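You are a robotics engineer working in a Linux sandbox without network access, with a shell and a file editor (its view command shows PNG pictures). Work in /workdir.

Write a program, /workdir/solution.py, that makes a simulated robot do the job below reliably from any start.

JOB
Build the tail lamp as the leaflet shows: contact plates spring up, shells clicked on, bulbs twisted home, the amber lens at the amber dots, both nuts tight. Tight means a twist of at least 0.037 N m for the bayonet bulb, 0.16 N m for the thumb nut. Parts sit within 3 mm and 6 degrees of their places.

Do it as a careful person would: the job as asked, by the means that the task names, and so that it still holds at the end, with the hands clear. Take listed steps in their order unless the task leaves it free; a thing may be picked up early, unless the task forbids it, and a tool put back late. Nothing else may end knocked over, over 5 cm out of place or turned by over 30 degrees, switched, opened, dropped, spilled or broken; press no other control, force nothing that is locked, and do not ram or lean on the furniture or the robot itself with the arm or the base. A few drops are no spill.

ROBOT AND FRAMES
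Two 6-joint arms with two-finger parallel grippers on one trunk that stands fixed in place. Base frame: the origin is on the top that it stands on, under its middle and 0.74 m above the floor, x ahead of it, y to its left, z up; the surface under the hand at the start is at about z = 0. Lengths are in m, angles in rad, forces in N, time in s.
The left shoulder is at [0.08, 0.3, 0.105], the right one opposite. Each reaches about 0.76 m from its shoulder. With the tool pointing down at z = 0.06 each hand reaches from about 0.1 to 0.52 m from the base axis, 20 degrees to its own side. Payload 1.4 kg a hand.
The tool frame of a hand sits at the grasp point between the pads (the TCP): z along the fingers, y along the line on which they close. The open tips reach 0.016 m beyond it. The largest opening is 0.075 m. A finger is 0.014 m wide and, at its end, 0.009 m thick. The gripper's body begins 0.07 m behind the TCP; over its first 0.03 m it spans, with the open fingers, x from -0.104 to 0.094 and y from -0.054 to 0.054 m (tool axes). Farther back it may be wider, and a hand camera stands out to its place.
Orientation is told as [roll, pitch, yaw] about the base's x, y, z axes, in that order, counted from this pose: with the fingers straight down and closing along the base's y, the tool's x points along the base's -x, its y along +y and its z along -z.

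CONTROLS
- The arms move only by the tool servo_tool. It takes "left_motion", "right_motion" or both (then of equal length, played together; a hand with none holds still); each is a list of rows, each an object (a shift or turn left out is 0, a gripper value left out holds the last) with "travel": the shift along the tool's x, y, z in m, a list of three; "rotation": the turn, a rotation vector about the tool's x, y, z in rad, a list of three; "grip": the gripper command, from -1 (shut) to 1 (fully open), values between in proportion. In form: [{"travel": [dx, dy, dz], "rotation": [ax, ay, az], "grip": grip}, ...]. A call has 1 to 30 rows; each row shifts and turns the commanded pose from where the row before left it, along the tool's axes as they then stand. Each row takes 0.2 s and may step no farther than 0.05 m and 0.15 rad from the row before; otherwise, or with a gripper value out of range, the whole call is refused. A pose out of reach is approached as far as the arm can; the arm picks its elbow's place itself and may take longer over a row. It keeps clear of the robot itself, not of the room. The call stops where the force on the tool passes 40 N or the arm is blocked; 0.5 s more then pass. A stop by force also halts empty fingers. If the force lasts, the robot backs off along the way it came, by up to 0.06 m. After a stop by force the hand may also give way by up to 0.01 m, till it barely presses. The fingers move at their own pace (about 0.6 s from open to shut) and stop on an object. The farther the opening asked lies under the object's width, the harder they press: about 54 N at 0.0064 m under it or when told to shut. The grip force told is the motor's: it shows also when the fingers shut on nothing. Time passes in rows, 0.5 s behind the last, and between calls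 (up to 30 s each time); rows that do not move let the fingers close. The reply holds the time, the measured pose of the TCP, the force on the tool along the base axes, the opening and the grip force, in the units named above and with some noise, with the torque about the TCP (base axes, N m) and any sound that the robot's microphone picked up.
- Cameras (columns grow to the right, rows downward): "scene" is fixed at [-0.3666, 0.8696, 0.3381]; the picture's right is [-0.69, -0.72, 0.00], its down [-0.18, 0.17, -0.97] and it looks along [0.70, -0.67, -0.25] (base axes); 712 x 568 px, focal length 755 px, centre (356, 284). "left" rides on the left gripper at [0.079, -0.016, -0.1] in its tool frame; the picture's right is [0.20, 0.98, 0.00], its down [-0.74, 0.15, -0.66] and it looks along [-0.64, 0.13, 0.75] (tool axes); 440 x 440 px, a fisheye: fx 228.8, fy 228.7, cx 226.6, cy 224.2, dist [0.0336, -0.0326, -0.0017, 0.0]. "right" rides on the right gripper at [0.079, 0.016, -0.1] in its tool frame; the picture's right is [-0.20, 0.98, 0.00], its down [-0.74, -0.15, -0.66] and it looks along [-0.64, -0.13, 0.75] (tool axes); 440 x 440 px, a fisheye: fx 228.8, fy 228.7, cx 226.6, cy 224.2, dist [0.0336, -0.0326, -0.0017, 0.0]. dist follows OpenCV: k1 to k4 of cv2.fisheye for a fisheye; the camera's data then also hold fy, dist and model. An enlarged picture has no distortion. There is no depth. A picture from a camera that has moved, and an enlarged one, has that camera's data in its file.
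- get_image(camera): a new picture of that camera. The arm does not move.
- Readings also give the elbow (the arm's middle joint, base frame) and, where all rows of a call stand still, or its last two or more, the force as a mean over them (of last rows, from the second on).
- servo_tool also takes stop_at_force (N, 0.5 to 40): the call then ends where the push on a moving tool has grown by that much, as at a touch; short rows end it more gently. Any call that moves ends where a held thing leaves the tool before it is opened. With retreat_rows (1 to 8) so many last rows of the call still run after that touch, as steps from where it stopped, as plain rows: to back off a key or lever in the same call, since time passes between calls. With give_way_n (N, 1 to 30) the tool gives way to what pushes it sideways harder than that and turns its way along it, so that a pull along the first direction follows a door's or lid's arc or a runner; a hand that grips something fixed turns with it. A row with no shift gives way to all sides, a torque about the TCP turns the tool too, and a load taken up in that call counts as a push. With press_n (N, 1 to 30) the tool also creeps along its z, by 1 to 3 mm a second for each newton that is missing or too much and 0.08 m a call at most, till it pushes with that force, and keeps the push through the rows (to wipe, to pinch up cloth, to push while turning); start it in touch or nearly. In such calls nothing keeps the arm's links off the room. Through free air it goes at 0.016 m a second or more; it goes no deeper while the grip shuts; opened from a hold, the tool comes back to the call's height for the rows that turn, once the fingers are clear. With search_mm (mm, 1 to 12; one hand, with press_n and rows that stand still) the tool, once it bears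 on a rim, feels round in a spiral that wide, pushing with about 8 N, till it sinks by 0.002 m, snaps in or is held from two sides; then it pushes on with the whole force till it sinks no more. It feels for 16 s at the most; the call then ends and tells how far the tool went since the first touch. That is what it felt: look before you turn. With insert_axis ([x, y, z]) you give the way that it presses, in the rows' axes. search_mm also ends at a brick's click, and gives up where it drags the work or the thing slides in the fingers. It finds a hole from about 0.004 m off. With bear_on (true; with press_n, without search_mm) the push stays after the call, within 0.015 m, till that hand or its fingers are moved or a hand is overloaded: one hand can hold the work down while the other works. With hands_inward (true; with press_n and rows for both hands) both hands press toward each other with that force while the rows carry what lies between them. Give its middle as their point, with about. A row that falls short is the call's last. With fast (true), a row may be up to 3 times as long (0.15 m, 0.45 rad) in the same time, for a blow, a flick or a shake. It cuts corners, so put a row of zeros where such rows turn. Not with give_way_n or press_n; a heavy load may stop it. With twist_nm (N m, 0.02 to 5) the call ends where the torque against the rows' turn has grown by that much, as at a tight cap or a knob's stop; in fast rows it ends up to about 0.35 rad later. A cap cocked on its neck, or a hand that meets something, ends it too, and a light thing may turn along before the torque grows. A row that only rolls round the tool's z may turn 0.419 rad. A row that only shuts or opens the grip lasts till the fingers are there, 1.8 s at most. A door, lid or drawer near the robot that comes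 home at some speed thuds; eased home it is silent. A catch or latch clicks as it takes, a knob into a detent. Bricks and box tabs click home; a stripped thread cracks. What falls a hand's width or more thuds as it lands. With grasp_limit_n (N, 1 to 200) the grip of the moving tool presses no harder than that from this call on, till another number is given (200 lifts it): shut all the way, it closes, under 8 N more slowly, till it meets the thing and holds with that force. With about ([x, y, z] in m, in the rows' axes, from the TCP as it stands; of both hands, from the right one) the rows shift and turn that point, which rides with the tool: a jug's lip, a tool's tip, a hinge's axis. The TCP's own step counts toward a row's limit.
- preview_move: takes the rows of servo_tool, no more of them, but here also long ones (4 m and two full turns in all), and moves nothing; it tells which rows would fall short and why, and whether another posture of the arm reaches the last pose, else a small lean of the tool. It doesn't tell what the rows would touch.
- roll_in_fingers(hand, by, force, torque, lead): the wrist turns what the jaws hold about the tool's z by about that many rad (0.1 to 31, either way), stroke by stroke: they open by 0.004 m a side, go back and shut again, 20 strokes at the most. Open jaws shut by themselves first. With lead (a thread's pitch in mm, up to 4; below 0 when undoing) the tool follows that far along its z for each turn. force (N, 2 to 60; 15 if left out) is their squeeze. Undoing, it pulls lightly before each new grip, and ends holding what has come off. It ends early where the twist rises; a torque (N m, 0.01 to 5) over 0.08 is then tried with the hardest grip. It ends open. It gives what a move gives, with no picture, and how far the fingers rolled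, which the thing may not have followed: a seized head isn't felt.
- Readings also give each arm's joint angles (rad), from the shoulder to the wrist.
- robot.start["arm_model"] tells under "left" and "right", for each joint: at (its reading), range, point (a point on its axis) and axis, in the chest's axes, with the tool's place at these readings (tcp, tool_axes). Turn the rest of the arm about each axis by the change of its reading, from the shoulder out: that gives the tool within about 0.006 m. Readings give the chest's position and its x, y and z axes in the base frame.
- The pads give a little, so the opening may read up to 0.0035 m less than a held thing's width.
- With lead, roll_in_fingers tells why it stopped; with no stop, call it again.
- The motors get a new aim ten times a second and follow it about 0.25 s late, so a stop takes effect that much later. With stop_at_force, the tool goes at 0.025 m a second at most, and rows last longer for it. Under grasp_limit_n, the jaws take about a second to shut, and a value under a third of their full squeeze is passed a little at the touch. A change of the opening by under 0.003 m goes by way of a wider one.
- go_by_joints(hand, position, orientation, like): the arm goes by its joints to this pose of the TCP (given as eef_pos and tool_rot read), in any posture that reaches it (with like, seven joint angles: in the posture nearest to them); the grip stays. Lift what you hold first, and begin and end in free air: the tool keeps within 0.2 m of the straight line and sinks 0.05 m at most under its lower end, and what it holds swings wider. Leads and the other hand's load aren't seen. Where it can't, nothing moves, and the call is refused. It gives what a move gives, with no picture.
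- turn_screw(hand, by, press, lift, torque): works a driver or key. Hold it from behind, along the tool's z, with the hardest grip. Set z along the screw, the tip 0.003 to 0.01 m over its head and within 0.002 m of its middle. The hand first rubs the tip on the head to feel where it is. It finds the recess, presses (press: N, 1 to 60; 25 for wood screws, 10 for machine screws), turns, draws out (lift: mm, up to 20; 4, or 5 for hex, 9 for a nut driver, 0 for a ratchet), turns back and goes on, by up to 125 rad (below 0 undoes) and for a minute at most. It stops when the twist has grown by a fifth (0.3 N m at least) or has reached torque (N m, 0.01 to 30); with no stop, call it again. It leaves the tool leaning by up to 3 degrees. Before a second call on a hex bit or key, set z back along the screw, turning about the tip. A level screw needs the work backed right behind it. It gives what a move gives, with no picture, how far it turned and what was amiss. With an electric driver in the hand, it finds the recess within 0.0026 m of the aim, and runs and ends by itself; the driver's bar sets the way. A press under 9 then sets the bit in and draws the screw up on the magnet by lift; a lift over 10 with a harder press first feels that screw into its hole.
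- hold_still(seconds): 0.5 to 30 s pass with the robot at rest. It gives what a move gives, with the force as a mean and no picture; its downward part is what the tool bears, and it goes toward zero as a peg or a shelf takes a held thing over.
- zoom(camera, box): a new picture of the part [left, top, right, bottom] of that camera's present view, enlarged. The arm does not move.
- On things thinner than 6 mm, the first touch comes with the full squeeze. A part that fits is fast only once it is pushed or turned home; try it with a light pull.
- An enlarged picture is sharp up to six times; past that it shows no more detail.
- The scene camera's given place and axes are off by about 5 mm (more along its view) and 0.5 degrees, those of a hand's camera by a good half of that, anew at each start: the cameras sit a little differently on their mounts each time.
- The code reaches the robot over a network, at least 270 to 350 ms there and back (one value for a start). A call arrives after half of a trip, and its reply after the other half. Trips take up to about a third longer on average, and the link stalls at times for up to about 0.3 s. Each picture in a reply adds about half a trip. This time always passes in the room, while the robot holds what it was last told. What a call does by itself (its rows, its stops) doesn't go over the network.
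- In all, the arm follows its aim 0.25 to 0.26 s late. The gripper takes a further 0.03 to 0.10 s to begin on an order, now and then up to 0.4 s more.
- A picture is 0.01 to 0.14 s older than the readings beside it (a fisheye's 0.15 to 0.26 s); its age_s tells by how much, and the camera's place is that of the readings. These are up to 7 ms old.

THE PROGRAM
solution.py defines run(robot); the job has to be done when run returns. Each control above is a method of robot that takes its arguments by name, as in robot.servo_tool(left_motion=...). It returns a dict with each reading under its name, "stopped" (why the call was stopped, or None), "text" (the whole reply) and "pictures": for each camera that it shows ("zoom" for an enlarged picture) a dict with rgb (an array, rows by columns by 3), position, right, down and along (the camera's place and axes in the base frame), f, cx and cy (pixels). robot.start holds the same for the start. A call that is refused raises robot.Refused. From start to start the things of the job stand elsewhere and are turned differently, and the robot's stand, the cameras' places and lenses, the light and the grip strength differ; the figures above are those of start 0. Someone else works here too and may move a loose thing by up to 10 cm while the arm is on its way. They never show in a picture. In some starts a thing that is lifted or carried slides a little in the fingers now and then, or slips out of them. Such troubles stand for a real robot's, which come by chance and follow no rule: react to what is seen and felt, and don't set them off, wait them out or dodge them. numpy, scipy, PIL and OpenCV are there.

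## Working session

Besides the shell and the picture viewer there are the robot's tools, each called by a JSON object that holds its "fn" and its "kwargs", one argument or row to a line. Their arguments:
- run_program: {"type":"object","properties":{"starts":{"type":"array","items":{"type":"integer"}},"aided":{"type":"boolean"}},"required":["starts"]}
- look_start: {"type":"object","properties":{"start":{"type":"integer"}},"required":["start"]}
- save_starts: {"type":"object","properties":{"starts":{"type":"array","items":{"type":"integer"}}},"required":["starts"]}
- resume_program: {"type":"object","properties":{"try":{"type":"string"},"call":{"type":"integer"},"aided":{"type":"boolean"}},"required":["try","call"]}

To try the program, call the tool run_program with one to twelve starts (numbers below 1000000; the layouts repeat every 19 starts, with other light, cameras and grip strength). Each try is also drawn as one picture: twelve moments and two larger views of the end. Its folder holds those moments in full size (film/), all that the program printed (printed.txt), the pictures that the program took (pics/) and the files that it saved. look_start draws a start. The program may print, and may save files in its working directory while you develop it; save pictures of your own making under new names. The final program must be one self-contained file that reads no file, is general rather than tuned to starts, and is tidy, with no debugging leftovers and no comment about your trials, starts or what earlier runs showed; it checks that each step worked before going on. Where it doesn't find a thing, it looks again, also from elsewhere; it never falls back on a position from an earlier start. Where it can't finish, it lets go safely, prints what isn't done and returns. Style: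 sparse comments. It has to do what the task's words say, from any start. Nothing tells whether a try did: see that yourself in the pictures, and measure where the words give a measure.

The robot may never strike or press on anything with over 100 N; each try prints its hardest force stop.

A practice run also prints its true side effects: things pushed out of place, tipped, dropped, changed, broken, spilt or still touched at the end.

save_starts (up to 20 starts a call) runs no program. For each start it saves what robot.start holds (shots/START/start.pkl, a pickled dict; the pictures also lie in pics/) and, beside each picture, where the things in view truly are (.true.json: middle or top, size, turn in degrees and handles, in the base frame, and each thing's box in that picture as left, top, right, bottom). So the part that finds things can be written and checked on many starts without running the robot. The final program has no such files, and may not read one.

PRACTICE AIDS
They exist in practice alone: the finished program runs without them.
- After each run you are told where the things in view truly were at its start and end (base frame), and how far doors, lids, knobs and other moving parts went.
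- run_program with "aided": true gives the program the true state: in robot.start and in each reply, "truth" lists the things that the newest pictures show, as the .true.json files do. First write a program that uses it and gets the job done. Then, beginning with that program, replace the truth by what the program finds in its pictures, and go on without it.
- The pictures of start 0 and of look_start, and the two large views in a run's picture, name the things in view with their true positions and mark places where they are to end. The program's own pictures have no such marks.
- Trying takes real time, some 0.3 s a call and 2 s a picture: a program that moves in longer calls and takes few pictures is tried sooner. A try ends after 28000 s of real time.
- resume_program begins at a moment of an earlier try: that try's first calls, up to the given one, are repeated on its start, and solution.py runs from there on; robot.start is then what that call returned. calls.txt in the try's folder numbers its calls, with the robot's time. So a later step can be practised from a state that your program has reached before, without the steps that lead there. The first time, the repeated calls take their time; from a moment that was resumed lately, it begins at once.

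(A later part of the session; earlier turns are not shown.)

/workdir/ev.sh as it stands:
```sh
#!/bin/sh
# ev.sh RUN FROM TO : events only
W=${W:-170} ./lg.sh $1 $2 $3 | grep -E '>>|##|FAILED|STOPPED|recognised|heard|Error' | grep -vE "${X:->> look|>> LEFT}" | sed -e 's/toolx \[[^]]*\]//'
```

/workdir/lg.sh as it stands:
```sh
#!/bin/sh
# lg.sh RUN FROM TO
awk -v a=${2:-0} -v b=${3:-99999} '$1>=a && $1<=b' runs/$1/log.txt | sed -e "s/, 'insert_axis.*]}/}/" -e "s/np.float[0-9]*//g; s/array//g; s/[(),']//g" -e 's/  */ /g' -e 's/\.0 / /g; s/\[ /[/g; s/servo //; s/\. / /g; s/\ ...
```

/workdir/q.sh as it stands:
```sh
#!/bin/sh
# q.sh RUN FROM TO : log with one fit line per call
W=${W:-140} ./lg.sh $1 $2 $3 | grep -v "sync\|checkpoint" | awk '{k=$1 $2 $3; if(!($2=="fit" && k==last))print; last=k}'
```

{"fn": "run_program", "kwargs": {
  "starts": [57,60,61,62,63,64,65,66,67,68,74,75],
  "aided": true
}}

```text
start 57: the program ran to its end; ended at 1967 s after 833 calls; force stops 0; side effects: none; picture: runs/036_start57/film.png
truly, at the start (base frame, m): bulb contact plate middle [0.184, 0.472, 0.007], turned -44.0 degrees; bulb contact plate middle [0.248, 0.349, 0.005], turned -129.0 degrees; bulb contact plate middle [0.294, 0.288, 0.007], turned -5.0 degrees; amber lens middle [0.454, 0.332, 0.031], turned -6.0 degrees; red lens middle [0.483, 0.508, 0.031], turned -117.0 degrees; white lens middle [0.429, 0.416, 0.031], turned 76.0 degrees; bezel middle [0.477, -0.223, 0.017], turned -88.0 degrees; socket shell middle [0.278, 0.412, 0.017], turned 23.0 degrees; bayonet bulb middle [0.167, -0.104, 0.019], turned -55.0 degrees; socket shell middle [0.343, 0.442, 0.017], turned -81.0 degrees; bayonet bulb middle [0.128, -0.18, 0.019], turned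 -162.0 degrees; socket shell middle [0.476, 0.184, 0.017], turned 81.0 degrees; bayonet bulb middle [0.302, -0.2, 0.019], turned -12.0 degrees; thumb nut middle [0.365, -0.101, 0.008], turned 166.0 degrees; thumb nut middle [0.394, -0.252, 0.008], turned 85.0 degrees; bezel rest middle [0.477, -0.223, 0.007], turned -88.0 degrees
truly, at the end (base frame, m): amber lens middle [0.36, 0.166, 0.047], turned -56.0 degrees; red lens middle [0.36, 0.1, 0.047], turned 14.0 degrees; white lens middle [0.36, 0.034, 0.047], turned -134.0 degrees; bezel middle [0.36, 0.101, 0.026], turned -91.0 degrees; thumb nut middle [0.361, 0.225, 0.036], turned 52.0 degrees; thumb nut middle [0.359, -0.025, 0.036], turned 60.0 degrees; plate board middle [0.184, 0.359, 0.009], turned -65.0 degrees; bulb block middle [0.26, -0.175, 0.009], turned -90.0 degrees; bezel rest middle [0.476, -0.223, 0.007], turned -89.0 degrees; taped shell carton middle [0.655, -0.42, 0.043], turned -95.0 degrees
The tail lamp is built.

start 60: the program ran to its end; ended at 1654 s after 686 calls; force stops 0; side effects: none; picture: runs/036_start60/film.png
truly, at the start (base frame, m): bulb contact plate middle [0.2, 0.523, 0.007], turned -173.0 degrees; bulb contact plate middle [0.217, 0.458, 0.007], turned 63.0 degrees; amber lens middle [0.357, 0.307, 0.031], turned -72.0 degrees; red lens middle [0.37, 0.517, 0.031], turned 145.0 degrees; white lens middle [0.416, 0.413, 0.031], turned -25.0 degrees; bezel middle [0.39, -0.119, 0.017], turned -90.0 degrees; socket shell middle [0.256, 0.533, 0.017], turned 166.0 degrees; bayonet bulb middle [0.171, -0.016, 0.019], turned -160.0 degrees; socket shell middle [0.281, 0.452, 0.017], turned 13.0 degrees; bayonet bulb middle [0.294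, -0.079, 0.019], turned -100.0 degrees; socket shell middle [0.307, 0.393, 0.017], turned 91.0 degrees; bayonet bulb middle [0.256, -0.239, 0.019], turned -145.0 degrees; thumb nut middle [0.25, -0.077, 0.008], turned -94.0 degrees; thumb nut middle [0.278, -0.124, 0.008], turned 49.0 degrees; taped shell carton middle [0.555, -0.37, 0.043], turned -95.0 degrees; bezel rest middle [0.39, -0.119, 0.007], turned -90.0 degrees
truly, at the end (base frame, m): amber lens middle [0.26, 0.216, 0.047], turned -101.0 degrees; red lens middle [0.26, 0.15, 0.047], turned -79.0 degrees; white lens middle [0.261, 0.084, 0.047], turned 169.0 degrees; bezel middle [0.261, 0.151, 0.026], turned -90.0 degrees; thumb nut middle [0.261, 0.274, 0.036], turned 63.0 degrees; thumb nut middle [0.261, 0.024, 0.036], turned -142.0 degrees; plate board middle [0.16, 0.44, 0.009], turned -90.0 degrees; bulb block middle [0.16, -0.125, 0.009], turned -90.0 degrees; bezel rest middle [0.391, -0.119, 0.007], turned -90.0 degrees; taped shell carton middle [0.555, -0.37, 0.043], turned -95.0 degrees; tail lamp back middle [0.261, 0.149, 0.022], turned -90.0 degrees
The tail lamp is built.

start 61: the program ran to its end; ended at 1649 s after 683 calls; force stops 0; side effects: none; picture: runs/036_start61/film.png
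truly, at the start (base frame, m): bulb contact plate middle [0.194, 0.548, 0.021], turned 135.0 degrees; bulb contact plate middle [0.123, 0.532, 0.007], turned -55.0 degrees; bulb contact plate middle [0.214, 0.399, 0.007], turned 65.0 degrees; amber lens middle [0.389, 0.494, 0.031], turned 57.0 degrees; red lens middle [0.441, 0.659, 0.031], turned -91.0 degrees; white lens middle [0.526, 0.503, 0.031], turned -170.0 degrees; bezel middle [0.434, -0.07, 0.017], turned -92.0 degrees; socket shell middle [0.118, 0.648, 0.017], turned 129.0 degrees; bayonet bulb middle [0.117, 0.124, 0.019], turned -7.0 degrees; socket shell middle [0.278, 0.568, 0.017], turned -152.0 degrees; bayonet bulb middle [0.21, -0.025, 0.024], turned 90.0 degrees; socket shell middle [0.398, 0.391, 0.017], turned 2.0 degrees; bayonet bulb middle [0.124, 0.029, 0.019], turned 172.0 degrees; thumb nut middle [0.423, 0.105, 0.008], turned 151.0 degrees; thumb nut middle [0.314, -0.086, 0.008], turned 43.0 degrees; plate board middle [0.193, 0.519, 0.009], turned -91.0 degrees
truly, at the end (base frame, m): amber lens middle [0.311, 0.316, 0.047], turned 10.0 degrees; red lens middle [0.31, 0.25, 0.047], turned -153.0 degrees; white lens middle [0.31, 0.184, 0.047], turned -95.0 degrees; bezel middle [0.31, 0.251, 0.026], turned -90.0 degrees; thumb nut middle [0.311, 0.375, 0.036], turned 18.0 degrees; thumb nut middle [0.309, 0.125, 0.036], turned -164.0 degrees; plate board middle [0.194, 0.519, 0.009], turned -92.0 degrees; bulb block middle [0.211, -0.029, 0.009], turned -90.0 degrees; tail lamp back middle [0.31, 0.25, 0.022], turned -90.0 degrees; bezel rest middle [0.434, -0.07, 0.007], turned -92.0 degrees; taped shell carton middle [0.605, -0.27, 0.043], turned -95.0 degrees
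The tail lamp is built.

start 62: the program ran to its end; ended at 2201 s after 924 calls; force stops 0; side effects: none; picture: runs/036_start62/film.png
truly, at the start (base frame, m): bulb contact plate middle [0.191, 0.348, 0.025], turned -69.0 degrees; bulb contact plate middle [0.207, 0.41, 0.007], turned -20.0 degrees; bulb contact plate middle [0.246, 0.286, 0.005], turned 160.0 degrees; amber lens middle [0.473, 0.315, 0.031], turned 140.0 degrees; red lens middle [0.598, 0.416, 0.031], turned -177.0 degrees; white lens middle [0.281, 0.415, 0.031], turned -10.0 degrees; bezel middle [0.476, -0.149, 0.017], turned -91.0 degrees; socket shell middle [0.468, 0.465, 0.017], turned 135.0 degrees; bayonet bulb middle [0.074, -0.058, 0.019], turned -13.0 degrees; socket shell middle [0.374, 0.376, 0.017], turned 94.0 degrees; bayonet bulb middle [0.211, -0.055, 0.019], turned -6.0 degrees; socket shell middle [0.334, 0.309, 0.017], turned 37.0 degrees; bayonet bulb middle [0.182, -0.191, 0.019], turned 66.0 degrees; thumb nut middle [0.257, 0.009, 0.008], turned -126.0 degrees; thumb nut middle [0.404, -0.174, 0.008], turned -163.0 degrees; bezel rest middle [0.476, -0.149, 0.007], turned -91.0 degrees
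truly, at the end (base frame, m): amber lens middle [0.36, 0.165, 0.047], turned 123.0 degrees; red lens middle [0.361, 0.099, 0.047], turned 107.0 degrees; white lens middle [0.36, 0.033, 0.047], turned -123.0 degrees; bezel middle [0.361, 0.099, 0.026], turned -90.0 degrees; thumb nut middle [0.361, 0.224, 0.036], turned 32.0 degrees; thumb nut middle [0.361, -0.026, 0.036], turned 157.0 degrees; plate board middle [0.196, 0.3, 0.009], turned -84.0 degrees; bulb block middle [0.26, -0.175, 0.009], turned -90.0 degrees; bezel rest middle [0.476, -0.149, 0.007], turned -91.0 degrees; taped shell carton middle [0.655, -0.42, 0.043], turned -95.0 degrees
The tail lamp is built.

start 63: the program ran to its end; ended at 2903 s after 1220 calls; force stops 1, the hardest at 40 N; side effects: none; picture: runs/036_start63/film.png
truly, at the start (base frame, m): bulb contact plate middle [0.122, 0.55, 0.007], turned -87.0 degrees; bulb contact plate middle [0.123, 0.464, 0.007], turned 7.0 degrees; bulb contact plate middle [0.144, 0.397, 0.007], turned 163.0 degrees; amber lens middle [0.424, 0.316, 0.031], turned -81.0 degrees; red lens middle [0.334, 0.694, 0.031], turned 61.0 degrees; white lens middle [0.421, 0.489, 0.031], turned 13.0 degrees; bezel middle [0.41, -0.123, 0.017], turned -77.0 degrees; socket shell middle [0.31, 0.617, 0.017], turned -95.0 degrees; bayonet bulb middle [0.25, 0.076, 0.019], turned 139.0 degrees; socket shell middle [0.338, 0.533, 0.017], turned 96.0 degrees; bayonet bulb middle [0.144, -0.033, 0.019], turned 159.0 degrees; socket shell middle [0.343, 0.427, 0.017], turned -136.0 degrees; bayonet bulb middle [0.099, 0.048, 0.019], turned 17.0 degrees; thumb nut middle [0.284, -0.013, 0.008], turned -36.0 degrees; thumb nut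 middle [0.278, -0.107, 0.008], turned 84.0 degrees; bezel rest middle [0.41, -0.123, 0.007], turned -77.0 degrees
truly, at the end (base frame, m): bulb contact plate middle [0.309, 0.265, 0.027], turned -104.0 degrees; bulb contact plate middle [0.31, 0.2, 0.027], turned 31.0 degrees; amber lens middle [0.424, 0.316, 0.031], turned -81.0 degrees; red lens middle [0.334, 0.694, 0.031], turned 61.0 degrees; white lens middle [0.421, 0.489, 0.031], turned 13.0 degrees; bezel middle [0.41, -0.123, 0.017], turned -77.0 degrees; socket shell middle [0.31, 0.617, 0.017], turned -95.0 degrees; bayonet bulb middle [0.25, 0.076, 0.019], turned 139.0 degrees; socket shell middle [0.192, 0.158, 0.017], turned -22.0 degrees; bayonet bulb middle [0.144, -0.033, 0.019], turned 159.0 degrees; socket shell middle [0.309, 0.133, 0.033], turned 114.0 degrees; bayonet bulb middle [0.099, 0.048, 0.019], turned 17.0 degrees; thumb nut middle [0.284, -0.013, 0.008], turned -36.0 degrees; thumb nut middle [0.278, -0.107, 0.008], turned 84.0 degrees; plate board middle [0.21, 0.49, 0.009], turned -90.0 degrees; bulb block middle [0.21, -0.075, 0.009], turned -90.0 degrees
budget

start 64: the program ran to its end; ended at 1787 s after 727 calls; force stops 0; side effects: none; picture: runs/036_start64/film.png
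truly, at the start (base frame, m): bulb contact plate middle [0.154, 0.078, 0.007], turned 48.0 degrees; bulb contact plate middle [0.121, 0.012, 0.007], turned 180.0 degrees; bulb contact plate middle [0.244, -0.102, 0.007], turned 58.0 degrees; amber lens middle [0.424, -0.147, 0.031], turned 82.0 degrees; red lens middle [0.394, 0.161, 0.031], turned -75.0 degrees; white lens middle [0.533, 0.024, 0.031], turned 95.0 degrees; bezel middle [0.42, -0.577, 0.017], turned -96.0 degrees; socket shell middle [0.283, 0.168, 0.017], turned 138.0 degrees; bayonet bulb middle [0.332, -0.492, 0.019], turned -159.0 degrees; socket shell middle [0.385, 0.035, 0.017], turned -154.0 degrees; bayonet bulb middle [0.154, -0.45, 0.019], turned -70.0 degrees; socket shell middle [0.364, -0.034, 0.017], turned 75.0 degrees; bayonet bulb middle [0.116, -0.59, 0.019], turned 114.0 degrees; thumb nut middle [0.203, -0.401, 0.008], turned 132.0 degrees; thumb nut middle [0.34, -0.588, 0.008], turned 30.0 degrees; bulb block middle [0.21, -0.525, 0.009], turned -90.0 degrees
truly, at the end (base frame, m): amber lens middle [0.31, -0.184, 0.047], turned 37.0 degrees; red lens middle [0.31, -0.25, 0.047], turned -47.0 degrees; white lens middle [0.31, -0.316, 0.047], turned 18.0 degrees; bezel middle [0.31, -0.25, 0.026], turned -90.0 degrees; socket shell middle [0.31, -0.316, 0.033], turned -14.0 degrees; thumb nut middle [0.311, -0.125, 0.036], turned -30.0 degrees; thumb nut middle [0.309, -0.375, 0.036], turned 132.0 degrees; bulb block middle [0.21, -0.525, 0.009], turned -90.0 degrees; plate board middle [0.21, 0.04, 0.009], turned -90.0 degrees; tail lamp back middle [0.31, -0.25, 0.022], turned -90.0 degrees; bezel rest middle [0.42, -0.577, 0.007], turned -96.0 degrees; taped lens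 carton middle [0.595, 0.25, 0.065], turned -87.0 degrees
The tail lamp is built.

start 65: the program ran to its end; ended at 2165 s after 908 calls; force stops 0; side effects: none; picture: runs/036_start65/film.png
truly, at the start (base frame, m): bulb contact plate middle [0.253, 0.395, 0.008], turned 66.0 degrees; bulb contact plate middle [0.193, 0.299, 0.007], turned -34.0 degrees; bulb contact plate middle [0.28, 0.182, 0.007], turned 26.0 degrees; amber lens middle [0.437, 0.219, 0.031], turned 136.0 degrees; red lens middle [0.465, 0.417, 0.031], turned -100.0 degrees; white lens middle [0.44, 0.339, 0.031], turned 105.0 degrees; bezel middle [0.486, -0.251, 0.017], turned -88.0 degrees; socket shell middle [0.353, 0.353, 0.017], turned 82.0 degrees; socket shell middle [0.216, 0.147, 0.017], turned 60.0 degrees; bayonet bulb middle [0.339, -0.217, 0.019], turned 16.0 degrees; socket shell middle [0.34, 0.252, 0.017], turned 49.0 degrees; bayonet bulb middle [0.222, -0.447, 0.019], turned -34.0 degrees; thumb nut middle [0.383, -0.331, 0.008], turned -19.0 degrees; thumb nut middle [0.378, -0.265, 0.008], turned -159.0 degrees; bezel rest middle [0.486, -0.251, 0.007], turned -88.0 degrees; bulb block middle [0.26, -0.275, 0.009], turned -90.0 degrees
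truly, at the end (base frame, m): amber lens middle [0.361, 0.065, 0.047], turned -15.0 degrees; red lens middle [0.361, -0.001, 0.047], turned 64.0 degrees; white lens middle [0.361, -0.067, 0.047], turned 46.0 degrees; bezel middle [0.36, -0.001, 0.026], turned 90.0 degrees; thumb nut middle [0.36, -0.126, 0.036], turned -15.0 degrees; thumb nut middle [0.361, 0.124, 0.036], turned 90.0 degrees; bulb block middle [0.26, -0.275, 0.009], turned -90.0 degrees; plate board middle [0.262, 0.292, 0.009], turned -100.0 degrees; bezel rest middle [0.485, -0.251, 0.007], turned -88.0 degrees
The tail lamp is built.

start 66: the program ran to its end; ended at 2781 s after 1104 calls; force stops 0; side effects: none; picture: runs/036_start66/film.png
truly, at the start (base frame, m): bulb contact plate middle [0.129, 0.181, 0.012], turned 23.0 degrees; bulb contact plate middle [0.21, 0.212, 0.007], turned 45.0 degrees; bulb contact plate middle [0.159, 0.018, 0.012], turned 70.0 degrees; amber lens middle [0.392, 0.191, 0.031], turned -174.0 degrees; red lens middle [0.476, 0.328, 0.031], turned -81.0 degrees; white lens middle [0.394, 0.282, 0.031], turned 122.0 degrees; bezel middle [0.465, -0.411, 0.017], turned -75.0 degrees; socket shell middle [0.221, 0.38, 0.017], turned 165.0 degrees; bayonet bulb middle [0.203, -0.287, 0.019], turned -71.0 degrees; socket shell middle [0.273, 0.196, 0.017], turned -151.0 degrees; bayonet bulb middle [0.144, -0.401, 0.019], turned -25.0 degrees; socket shell middle [0.237, 0.083, 0.017], turned 104.0 degrees; bayonet bulb middle [0.33, -0.401, 0.019], turned 166.0 degrees; thumb nut middle [0.263, -0.256, 0.008], turned 92.0 degrees; thumb nut middle [0.354, -0.496, 0.008], turned 30.0 degrees; bezel rest middle [0.465, -0.411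, 0.007], turned -75.0 degrees
truly, at the end (base frame, m): bulb contact plate middle [0.36, -0.033, 0.027], turned -15.0 degrees; bulb contact plate middle [0.36, -0.166, 0.027], turned -15.0 degrees; amber lens middle [0.392, 0.191, 0.031], turned -174.0 degrees; red lens middle [0.476, 0.328, 0.031], turned -81.0 degrees; white lens middle [0.394, 0.282, 0.031], turned 122.0 degrees; bezel middle [0.465, -0.411, 0.017], turned -75.0 degrees; socket shell middle [0.221, 0.38, 0.017], turned 165.0 degrees; bayonet bulb middle [0.203, -0.287, 0.019], turned -71.0 degrees; socket shell middle [0.273, 0.196, 0.017], turned -151.0 degrees; bayonet bulb middle [0.144, -0.401, 0.019], turned -25.0 degrees; socket shell middle [0.237, 0.083, 0.017], turned 104.0 degrees; bayonet bulb middle [0.33, -0.401, 0.019], turned 166.0 degrees; thumb nut middle [0.263, -0.256, 0.008], turned 92.0 degrees; thumb nut middle [0.354, -0.496, 0.008], turned 30.0 degrees; bulb block middle [0.26, -0.375, 0.009], turned -90.0 degrees; plate board middle [0.153, 0.099, 0.009], turned -79.0 degrees
Stopped: the contact plate does not go into its place
Not done: 1 x contact plate, 3 x socket shell, 3 x bulb, 1 x amber lens, 1 x red lens, 1 x white lens, 1 x bezel, 2 x thumb nut

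start 67: the program ran to its end; ended at 1945 s after 817 calls; force stops 0; side effects: none; picture: runs/036_start67/film.png
truly, at the start (base frame, m): bulb contact plate middle [0.218, 0.486, 0.007], turned -141.0 degrees; bulb contact plate middle [0.193, 0.389, 0.012], turned 158.0 degrees; bulb contact plate middle [0.133, 0.267, 0.017], turned -66.0 degrees; amber lens middle [0.473, 0.27, 0.031], turned 59.0 degrees; red lens middle [0.474, 0.567, 0.031], turned 97.0 degrees; white lens middle [0.575, 0.405, 0.031], turned -66.0 degrees; bezel middle [0.434, -0.237, 0.017], turned -100.0 degrees; socket shell middle [0.243, 0.382, 0.017], turned -98.0 degrees; bayonet bulb middle [0.19, 0.02, 0.019], turned -152.0 degrees; socket shell middle [0.332, 0.463, 0.017], turned 31.0 degrees; bayonet bulb middle [0.189, -0.129, 0.019], turned -172.0 degrees; socket shell middle [0.363, 0.335, 0.017], turned -72.0 degrees; bayonet bulb middle [0.303, -0.275, 0.019], turned -149.0 degrees; thumb nut middle [0.235, -0.064, 0.008], turned -119.0 degrees; thumb nut middle [0.312, -0.183, 0.008], turned 19.0 degrees; bezel rest middle [0.434, -0.237, 0.007], turned -100.0 degrees
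truly, at the end (base frame, m): amber lens middle [0.361, 0.167, 0.047], turned 57.0 degrees; red lens middle [0.36, 0.1, 0.047], turned 7.0 degrees; white lens middle [0.36, 0.034, 0.047], turned 177.0 degrees; bezel middle [0.36, 0.1, 0.026], turned -91.0 degrees; thumb nut middle [0.361, 0.225, 0.036], turned 37.0 degrees; thumb nut middle [0.359, -0.025, 0.036], turned 13.0 degrees; plate board middle [0.157, 0.333, 0.009], turned -95.0 degrees; bulb block middle [0.26, -0.175, 0.009], turned -90.0 degrees; bezel rest middle [0.434, -0.237, 0.007], turned -100.0 degrees; taped shell carton middle [0.655, -0.42, 0.043], turned -95.0 degrees
The tail lamp is built.

start 68: the program ran to its end; ended at 1721 s after 721 calls; force stops 0; side effects: none; picture: runs/036_start68/film.png
truly, at the start (base frame, m): bulb contact plate middle [0.139, -0.055, 0.017], turned -172.0 degrees; bulb contact plate middle [0.201, 0.015, 0.007], turned 36.0 degrees; bulb contact plate middle [0.211, -0.096, 0.007], turned -55.0 degrees; amber lens middle [0.472, -0.043, 0.031], turned -132.0 degrees; red lens middle [0.469, 0.195, 0.031], turned -5.0 degrees; white lens middle [0.483, 0.097, 0.031], turned -122.0 degrees; bezel middle [0.468, -0.595, 0.017], turned -94.0 degrees; socket shell middle [0.303, 0.012, 0.017], turned 64.0 degrees; bayonet bulb middle [0.341, -0.588, 0.019], turned -42.0 degrees; socket shell middle [0.385, -0.006, 0.017], turned -62.0 degrees; bayonet bulb middle [0.099, -0.496, 0.019], turned 55.0 degrees; socket shell middle [0.252, -0.202, 0.017], turned 130.0 degrees; bayonet bulb middle [0.275, -0.725, 0.019], turned -28.0 degrees; thumb nut middle [0.361, -0.534, 0.008], turned 152.0 degrees; thumb nut middle [0.398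, -0.683, 0.008], turned 87.0 degrees; bulb block middle [0.26, -0.575, 0.009], turned -90.0 degrees
truly, at the end (base frame, m): amber lens middle [0.361, -0.235, 0.047], turned -117.0 degrees; red lens middle [0.36, -0.301, 0.047], turned -152.0 degrees; white lens middle [0.36, -0.367, 0.047], turned 165.0 degrees; bezel middle [0.36, -0.302, 0.026], turned -90.0 degrees; thumb nut middle [0.361, -0.176, 0.036], turned -104.0 degrees; thumb nut middle [0.36, -0.426, 0.036], turned 41.0 degrees; bulb block middle [0.26, -0.575, 0.009], turned -90.0 degrees; tail lamp back middle [0.361, -0.301, 0.022], turned -90.0 degrees; plate board middle [0.135, -0.124, 0.009], turned -81.0 degrees; bezel rest middle [0.468, -0.595, 0.007], turned -94.0 degrees; taped lens carton middle [0.645, 0.2, 0.065], turned -87.0 degrees
The tail lamp is built.

start 74: the program ran to its end; ended at 2544 s after 1019 calls; force stops 0; side effects: none; picture: runs/036_start74/film.png
truly, at the start (base frame, m): bulb contact plate middle [0.156, 0.516, 0.007], turned -115.0 degrees; bulb contact plate middle [0.15, 0.454, 0.007], turned -29.0 degrees; bulb contact plate middle [0.172, 0.321, 0.007], turned 140.0 degrees; amber lens middle [0.404, 0.351, 0.031], turned -149.0 degrees; red lens middle [0.463, 0.621, 0.031], turned -110.0 degrees; white lens middle [0.41, 0.456, 0.031], turned 75.0 degrees; bezel middle [0.418, -0.094, 0.017], turned -93.0 degrees; socket shell middle [0.386, 0.548, 0.017], turned 74.0 degrees; bayonet bulb middle [0.248, -0.042, 0.009], turned -44.0 degrees; socket shell middle [0.3, 0.485, 0.017], turned 17.0 degrees; bayonet bulb middle [0.067, 0.054, 0.019], turned 155.0 degrees; socket shell middle [0.441, 0.224, 0.017], turned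 -161.0 degrees; bayonet bulb middle [0.212, -0.234, 0.019], turned -165.0 degrees; thumb nut middle [0.333, -0.06, 0.008], turned 170.0 degrees; thumb nut middle [0.317, -0.192, 0.008], turned 172.0 degrees; plate board middle [0.21, 0.44, 0.009], turned -90.0 degrees
truly, at the end (base frame, m): amber lens middle [0.311, 0.216, 0.047], turned -124.0 degrees; red lens middle [0.311, 0.15, 0.047], turned 146.0 degrees; white lens middle [0.311, 0.084, 0.047], turned -153.0 degrees; bezel middle [0.312, 0.151, 0.026], turned -90.0 degrees; thumb nut middle [0.311, 0.275, 0.036], turned -98.0 degrees; thumb nut middle [0.31, 0.025, 0.036], turned 133.0 degrees; plate board middle [0.21, 0.44, 0.009], turned -90.0 degrees; bulb block middle [0.21, -0.127, 0.009], turned -89.0 degrees; bezel rest middle [0.417, -0.094, 0.007], turned -93.0 degrees; taped shell carton middle [0.605, -0.37, 0.043], turned -95.0 degrees; tail lamp back middle [0.311, 0.15, 0.022], turned -90.0 degrees
The tail lamp is built.

start 75: the program ran to its end; ended at 1996 s after 861 calls; force stops 0; side effects: none; picture: runs/036_start75/film.png
truly, at the start (base frame, m): bulb contact plate middle [0.314, 0.176, 0.007], turned 18.0 degrees; bulb contact plate middle [0.186, 0.119, 0.007], turned -69.0 degrees; bulb contact plate middle [0.258, -0.098, 0.013], turned -170.0 degrees; amber lens middle [0.464, 0.025, 0.031], turned 69.0 degrees; red lens middle [0.488, 0.193, 0.031], turned 175.0 degrees; white lens middle [0.423, 0.108, 0.031], turned 75.0 degrees; bezel middle [0.485, -0.495, 0.017], turned -90.0 degrees; socket shell middle [0.377, 0.215, 0.017], turned 96.0 degrees; bayonet bulb middle [0.174, -0.341, 0.019], turned -46.0 degrees; socket shell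 middle [0.333, 0.095, 0.017], turned 78.0 degrees; bayonet bulb middle [0.215, -0.328, 0.019], turned 97.0 degrees; socket shell middle [0.466, -0.063, 0.017], turned 99.0 degrees; bayonet bulb middle [0.126, -0.538, 0.019], turned 84.0 degrees; thumb nut middle [0.354, -0.472, 0.008], turned 17.0 degrees; thumb nut middle [0.407, -0.485, 0.008], turned 20.0 degrees; bulb block middle [0.26, -0.475, 0.009], turned -90.0 degrees
truly, at the end (base frame, m): amber lens middle [0.36, -0.135, 0.047], turned -11.0 degrees; red lens middle [0.36, -0.201, 0.047], turned 112.0 degrees; white lens middle [0.36, -0.267, 0.047], turned 103.0 degrees; bezel middle [0.359, -0.201, 0.026], turned 90.0 degrees; bayonet bulb middle [0.36, -0.267, 0.053], turned -156.0 degrees; thumb nut middle [0.361, -0.076, 0.036], turned 180.0 degrees; thumb nut middle [0.359, -0.326, 0.036], turned 38.0 degrees; bulb block middle [0.26, -0.475, 0.009], turned -90.0 degrees; plate board middle [0.238, -0.005, 0.009], turned -82.0 degrees; tail lamp back middle [0.36, -0.201, 0.022], turned -90.0 degrees; bezel rest middle [0.485, -0.495, 0.007], turned -90.0 degrees; taped lens carton middle [0.645, 0.3, 0.065], turned -87.0 degrees
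The tail lamp is built.
```

```bash
cd /workdir; for s in 57 60 61 62 64 65 67 68 74 75; do echo "=== $s"; ./ev.sh 036_start$s 0 9999 | grep -E "FAILED|STUCK|MOVED|pop|thud|sits False|tight False" | cut -c1-120; done; for s in 63 66; do echo "=== $s"; ./ev.sh 036_start$s 0 520 | grep -E "FAILED|STUCK|MOVED|pop|thud|sits|tight False|## take|## survey" | cut -c1-120; done
```

```text
=== 57
209 FAILED in take the socket shell is not where it was
585 >> sits False [-0.6 1.2 4.1 2.9 -4 0.1]
=== 60
601 FAILED in take the left hand did not get where it was sent
=== 61
133 >> STUCK contact_plate 66 l est [0.4 0.8 24.1] tilt 2 true 2 2 23 -91 0
221 FAILED in take the socket shell is not where it was
345 >> MOVED bulb block [0.21 -0.025 0.009] [0.211 -0.029 0.009] -90 -90.0
=== 62
116 >> STUCK contact_plate -66 l est [-1.9 -1.5 22.2] tilt 1 true -2 -1 22 30 2
155 FAILED in call a call was refused: it found no way there; nothing moved
155 FAILED in take the left hand did not get where it was sent
168 FAILED in take the left hand did not get where it was sent
210 FAILED in take the left hand did not get where it was sent
552 >> sits False [1.1 -0.5 -0.9 -1.6 -3.9 0.2]
584 FAILED in advance the red lens cannot be reached
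587 FAILED in advance the red lens cannot be reached
=== 64
=== 65
105 >> STUCK contact_plate 0 l est [-3.5 -1.4 22.9] tilt 4 true -3 -1 21 -59 6
119 >> STUCK contact_plate 0 l est [-0.7 0.6 22.4] tilt 3 true 0 1 20 -60 4
279 >> STUCK socket_shell 66 l est [-2.4 -1.1 16.1] tilt 4 true -1 1 16 38 4
370 FAILED in settle the right hand did not get where it was sent
399 FAILED in settle the right hand did not get where it was sent
428 FAILED in settle the right hand did not get where it was sent
=== 67
50 FAILED in call a call was refused: it found no way there; nothing moved
50 FAILED in travel the left hand did not get where it was sent
61 >> MOVED plate board [0.153 0.336 0.009] [0.157 0.333 0.009] -97 -95.0
76 >> STUCK contact_plate -66 l est [6.4 3.2 24.1] tilt 7 true 4 2 19 134 17
93 >> sits False [0.1 0.2 0.9 3.5 -2.7 0.5]
291 >> STUCK bulb 66 l est [-1.2 -1 44 ] tilt 1 true 0 -1 45 5 2
312 >> STUCK bulb 66 l est [-1.6 1.4 40.6] tilt 2 true 0 1 39 5 5
333 >> STUCK bulb 66 l est [-1.3 1.4 41.2] tilt 2 true 0 1 40 2 5
333 FAILED in run the bulb does not go into its place
=== 68
472 FAILED in take the right hand did not get where it was sent
=== 74
192 >> STUCK socket_shell -66 l est [-0.2 3.2 19 ] tilt 2 true -1 2 15 84 9
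244 >> STUCK socket_shell 0 l est [-2.2 0 22.9] tilt 1 true -1 2 23 -29 0
296 >> STUCK socket_shell 66 l est [-2.7 0.9 23.2] tilt 2 true -1 2 23 -47 1
683 >> STUCK bezel 0 r est [-0.1 0.8 56.8] tilt 1 true -2 2 52 -92 2 0 66 16 0 0 0 16 0 -1 -66 16 0
=== 75
145 FAILED in take the contact plate is not where it was
529 >> STUCK bezel 0 r est [2.6 -1.3 54.8] tilt 3 true 3 -1 48 90 3 1 65 16 1 0 0 16 0 0 -66 16 0
551 >> STUCK bezel 0 r est [2.5 -2 55.4] tilt 4 true 2 -2 46 89 4 2 65 15 4 0 0 16 0 0 -66 16 0
681 >> STUCK thumb_nut 125 r est [-1.5 -2.1 37.1] tilt 1 true -1 -4 37 -158 1
=== 63
0 ## survey
48 ## take contact plate [119.7 472.3 3 ] tilt 0 left cost 0.2 lean 0 final 0
71 >> STUCK contact_plate -66 l est [0.7 -0.3 24.9] tilt 2 true 2 0 23 -120 1
91 >> sits True [-1.4 -0.4 1.2 3.4 -1.3 -0.4]
96 ## take contact plate [141.2 404.3 3 ] tilt 0 left cost 0.5 lean 10 final 0
119 >> STUCK contact_plate 0 l est [-1 0.9 21.5] tilt 0 true 0 0 20 30 3
143 >> sits True [-0.1 -0.2 0.9 -1.3 -0.1 0.6]
148 ## take contact plate [118.7 559.3 3 ] tilt 0 left cost 0.2 lean 0 final 0
176 >> sits True [-1.1 0.4 0.6 -0.3 0.5 0.1]
181 ## take socket shell [342.9 434.5 16.9] tilt 0 left cost 0.7 lean 10 final 0
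203 FAILED in run the left hand did not get where it was sent
218 ## take socket shell [337.1 541.2 16.9] tilt 0 left cost 0.5 lean 0 final 0
241 >> STUCK socket_shell -66 l est [-0.4 -0.7 38.1] tilt 2 true 1 -1 37 -9 2
253 >> STUCK socket_shell -66 l est [0.7 0.2 39 ] tilt 5 true 1 1 37 -8 5
266 >> STUCK socket_shell -66 l est [0.3 -0.1 39.1] tilt 5 true 1 0 37 -8 5
280 >> STUCK socket_shell -66 l est [0.6 0.3 38.9] tilt 5 true 1 1 37 -6 4
280 FAILED in run the socket shell does not go into its place
299 ## survey
346 ## survey
394 ## survey
442 ## survey
492 ## survey
=== 66
0 ## survey
64 ## take contact plate [220.5 210.4 3 ] tilt 0 left cost 7.1 lean 0 to [252 -21 0.] 0
84 ## take contact plate [253.2 -20.5 3 ] tilt 0 right cost 0.2 lean 0 final 0
109 >> sits True [-0 -1.4 0.8 0.2 0.6 -0.3]
115 ## take contact plate [136.9 177.9 13 ] tilt 28 left cost 19 lean 43 final 0
140 >> STUCK contact_plate 0 l est [7.6 -0.7 22.7] tilt 8 true 6 -1 21 -75 10
163 >> STUCK contact_plate 0 l est [6.9 1.7 23.2] tilt 7 true 5 0 21 -73 10
188 >> STUCK contact_plate 0 l est [6.3 1.9 23.8] tilt 9 true 6 2 21 -75 10
188 FAILED in run the contact plate does not go into its place
202 ## take contact plate [251.9 -104.2 3 ] tilt 0 right cost 0.2 lean 0 final 0
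228 >> sits True [0.1 -0.2 -0.1 0.1 1 -0.2]
229 ## survey
292 ## survey
359 ## survey
427 ## survey
489 ## survey
```

```bash
cd /workdir && W=330 ./q.sh 036_start63 190 218 | grep -v "settled\|fit Lamp" | cut -c1-300; echo; W=170 ./q.sh 036_start66 108 202 | grep -v "settled\|fit Lamp" | awk '$1<136 || $1>183' | cut -c1-160
```

```text
190 fit shell 0.95 173 [342.3 435.2 23.6] d [0.3 0.2 1.8 0.3 -0.2 -0 ]
191 l 23 t454 [309.3 140.3 70.5] F [-2 1 0] Tz0.01 w36 
193 fit shell 0.91 166 [309.4 139.6 47.6] d [-0.1 0.2 0.2 0.1 0.1 -0 ]
193 >> look socket_shell -66 l est [-1.7 1 47.6] tilt 1 true -1 0 47 119 0
194 l 4 t457 [309.6 139.2 62.7] F [4 -2 0] Tz0.00 w36 
196 fit shell 0.85 156 [310.3 138.3 40.5] d [-0 0.1 0.1 0.1 0 -0 ]
196 >> look socket_shell -66 l est [-0.8 -0.3 40.5] tilt 0 true 0 -1 40 120 0
197 l 5 t461 [310.2 139.1 60.4] F [2 0 2] Tz0.00 w36 
198 l 12 t464 [309.3 140.3 37.8] F [2 -1 12] Tz-0.02 w36 {press_n: 10} [heard: snap]
200 >> pressed socket_shell -66 l est [-0.7 0.7 15.8] tilt 0 true 0 0 16 120 0
201 >> entered socket_shell -66 l est [-0.7 0.7 15.8] tilt 0 true 0 0 16 120 0
202 l 1 t467 [309.3 139.4 39.7] F [-4 4 -1] Tz0.03 w41 stopped in row 1 left hand: the force on the tool passed its limit at 40 N the readings are from after the stop; the commanded pose is now the measured one 
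203 FAILED in run the left hand did not get where it was sent
203 ## recover
204 l 1 t470 [309.5 139.5 40.3] F [1 0 1] Tz-0.02 w55.1 
205 l 7 t472 [309.9 140.3 79.2] F [0 0 -3] Tz0.01 w55.1 
205 ## examine socket shell [311.1 138.6 32.7] 1.00
206 l 6 t474 [312.9 136.5 112.7] F [-5 2 -2] Tz-0.05 w55.1 
207 l 1 t476 [313.1 136.5 113 ] F [-5 3 -2] Tz-0.08 w74.9 
209 l 18 t482 [112.5 480.8 131.2] F [2 4 2] Tz0.05 w74.9 
210 r 22 t490 [295.4 130.3 111.2] F [-4 -7 -2] Tz-0.03 w75 
212 fit shell 0.20 57 [271.4 54.4 2.2] d [-2.7 5 -1.8 0.5 0.1 0 ]
212 recognised socket shell 0.38 [261.6 49.9 18.7] 90
213 r 22 t506 [238.2 -330.6 127.5] F [4 0 2] Tz0.04 w75 
214 l 27 t513 [315.1 152.5 110.8] F [-3 3 1] Tz0.05 w74.9 
215 ## examine socket shell [335.7 540.5 16.9] 0.90
216 l 28 t523 [337.4 543.8 97.3] F [-5 -4 -2] Tz-0.02 w74.9 
218 fit shell 0.90 239 [337.1 541.2 1.4] d [-0.8 -1.2 1.4 0.6 0.3 -0 ]
218 recognised socket shell 0.90 [337.1 541.2 1.4] 0
218 ## take socket shell [337.1 541.2 16.9] tilt 0 left cost 0.5 lean 0 final 0

109 fit Plate 0.59 136 [363.4 -173.6 20.8] d [0 -1.3 -0.1 0.3 0.3 -0.5]
109 >> sits True [-0 -1.4 0.8 0.2 0.6 -0.3]
110 >> LEFT contact_plate -66 r est [0.3 -1.6 43.5] tilt 0 true 0 0 20 -15 0
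110 ## examine contact plate [137.5 178.1 3 ] 0.75
111 r 26 t272 [111.2 -478.7 131.6] F [1 -3 2] Tz0.10 w14.6 
112 r 1 t274 [111.1 -478.2 131.5] F [1 -1 1] Tz0.04 w74.9 
113 l 11 t277 [146.3 184.5 84 ] F [1 -1 3] Tz0.01 w74.9 
115 recognised contact plate 0.73 [137.1 176.5 10.3] 28
115 ## take contact plate [136.9 177.9 13 ] tilt 28 left cost 19 lean 43 final 0
116 l 1 t284 [145.9 184.4 83.7] F [0 -1 1] Tz-0.02 w22.6 
117 l 13 t287 [138.7 174.8 64.4] F [2 -3 0] Tz0.04 w22.6 
118 fit Plate 0.67 157 [136.5 176.3 10.3] d [-0.7 -0.2 -0.1 0.1 0.5 -0.5]
119 l 5 t290 [136.3 180.5 42.5] F [0 0 2] Tz-0.02 w22.6 
120 fit Plate 0.61 135 [136.8 176.5 9.9] d [0.4 0.2 -0.4 1.1 0.4 0.3]
121 l 4 t292 [134.7 179.9 32.9] F [1 2 2] Tz-0.08 w22.6 
122 l 1 t293 [134.5 180.1 32.5] F [0 2 2] Tz-0.05 w0.5 {grasp_limit_n: 200} 
123 l 6 t295 [134.7 179.5 54.7] F [0 0 -3] Tz0.01 w0.5 
124 fit Plate 0.72 61 [136.3 175.9 31.7] d [-0.1 0.3 -0.4 0.6 0 -0.2]
125 l 21 t302 [355.8 -106.2 61.9] F [-2 5 1] Tz0.02 w0.5 
127 fit Plate 0.68 59 [366.4 -106.5 36.1] d [0.2 -0.1 -0.3 -0.3 0.1 0.2]
127 >> look contact_plate 0 l est [1.6 -0.3 36.1] tilt 1 true 2 -1 36 -75 1
128 l 4 t304 [356 -105.3 53.4] F [2 -3 1] Tz0.02 w0.5 
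130 fit Plate 0.65 55 [363.2 -106.4 30.3] d [0 0 -0.4 -0.1 -0 0.1]
130 >> look contact_plate 0 l est [-1.6 -0.4 30.3] tilt 0 true -2 0 30 -75 1
131 l 5 t308 [358.5 -102.5 46.9] F [0 -4 1] Tz-0.01 w0.5 
132 l 6 t310 [358.9 -104 48.6] F [0 -3 2] Tz-0.04 w0.5 
133 l 6 t312 [357.7 -105 49.2] F [1 -1 3] Tz-0.01 w0.5 
134 l 12 t315 [358.8 -104.6 45.5] F [-3 4 7] Tz0.03 w0.5 {press_n: 4} 
184 >> pressed contact_plate 0 l est [2.5 0.7 24.3] tilt 1 true 0 -1 24 -75 2
185 l 20 t440 [359.7 -99.3 41.8] F [2 -8 10] Tz0.20 w0.4 {search_mm: 5 press_n: 8} [the left tool went since the first touch: [0.0012 0.0028 -0.0019]]
187 fit Plate 0.68 59 [371.1 -104.3 23.8] d [0.3 -0.1 -0.5 -0.5 1.3 -0.2]
188 >> STUCK contact_plate 0 l est [6.3 1.9 23.8] tilt 9 true 6 2 21 -75 10
188 FAILED in run the contact plate does not go into its place
188 ## recover
189 fit Plate 0.63 55 [370.9 -104.3 24.4] d [-0.2 -0 0.5 -0 0.5 -0.1]
190 l 13 t447 [243.8 -102.1 47.7] F [0 0 2] Tz0.00 w0.5 
191 fit Plate 0.74 64 [247.1 -106.1 23.5] d [0 0 -0.7 -0 -0.4 -0 ]
192 l 6 t450 [245.3 -103.9 31.3] F [0 6 1] Tz0.00 w0.5 
193 l 20 t455 [247.6 -103.4 24.8] F [-1 -1 6] Tz-0.04 w0.5 {press_n: 3} 
195 l 1 t457 [247.6 -103.9 25.9] F [0 -1 1] Tz-0.02 w14.1 
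196 l 6 t459 [249 -102.7 52.5] F [-2 -1 -3] Tz0.01 w14.1 
196 ## examine contact plate [252.5 -106.7 4.7] 1.00
197 l 30 t467 [232.5 396.4 130.2] F [2 1 2] Tz-0.03 w14.1 
198 l 2 t468 [232.2 395.4 130.4] F [3 2 2] Tz-0.04 w14.1 
199 l 1 t469 [231.9 395.1 130.2] F [3 2 2] Tz-0.07 w75 
200 r 20 t475 [253.7 -106.6 86.3] F [0 0 3] Tz-0.05 w74.9 
202 recognised contact plate 0.77 [251.9 -104.2 0.7] 0
202 ## take contact plate [251.9 -104.2 3 ] tilt 0 right cost 0.2 lean 0 final 0
```

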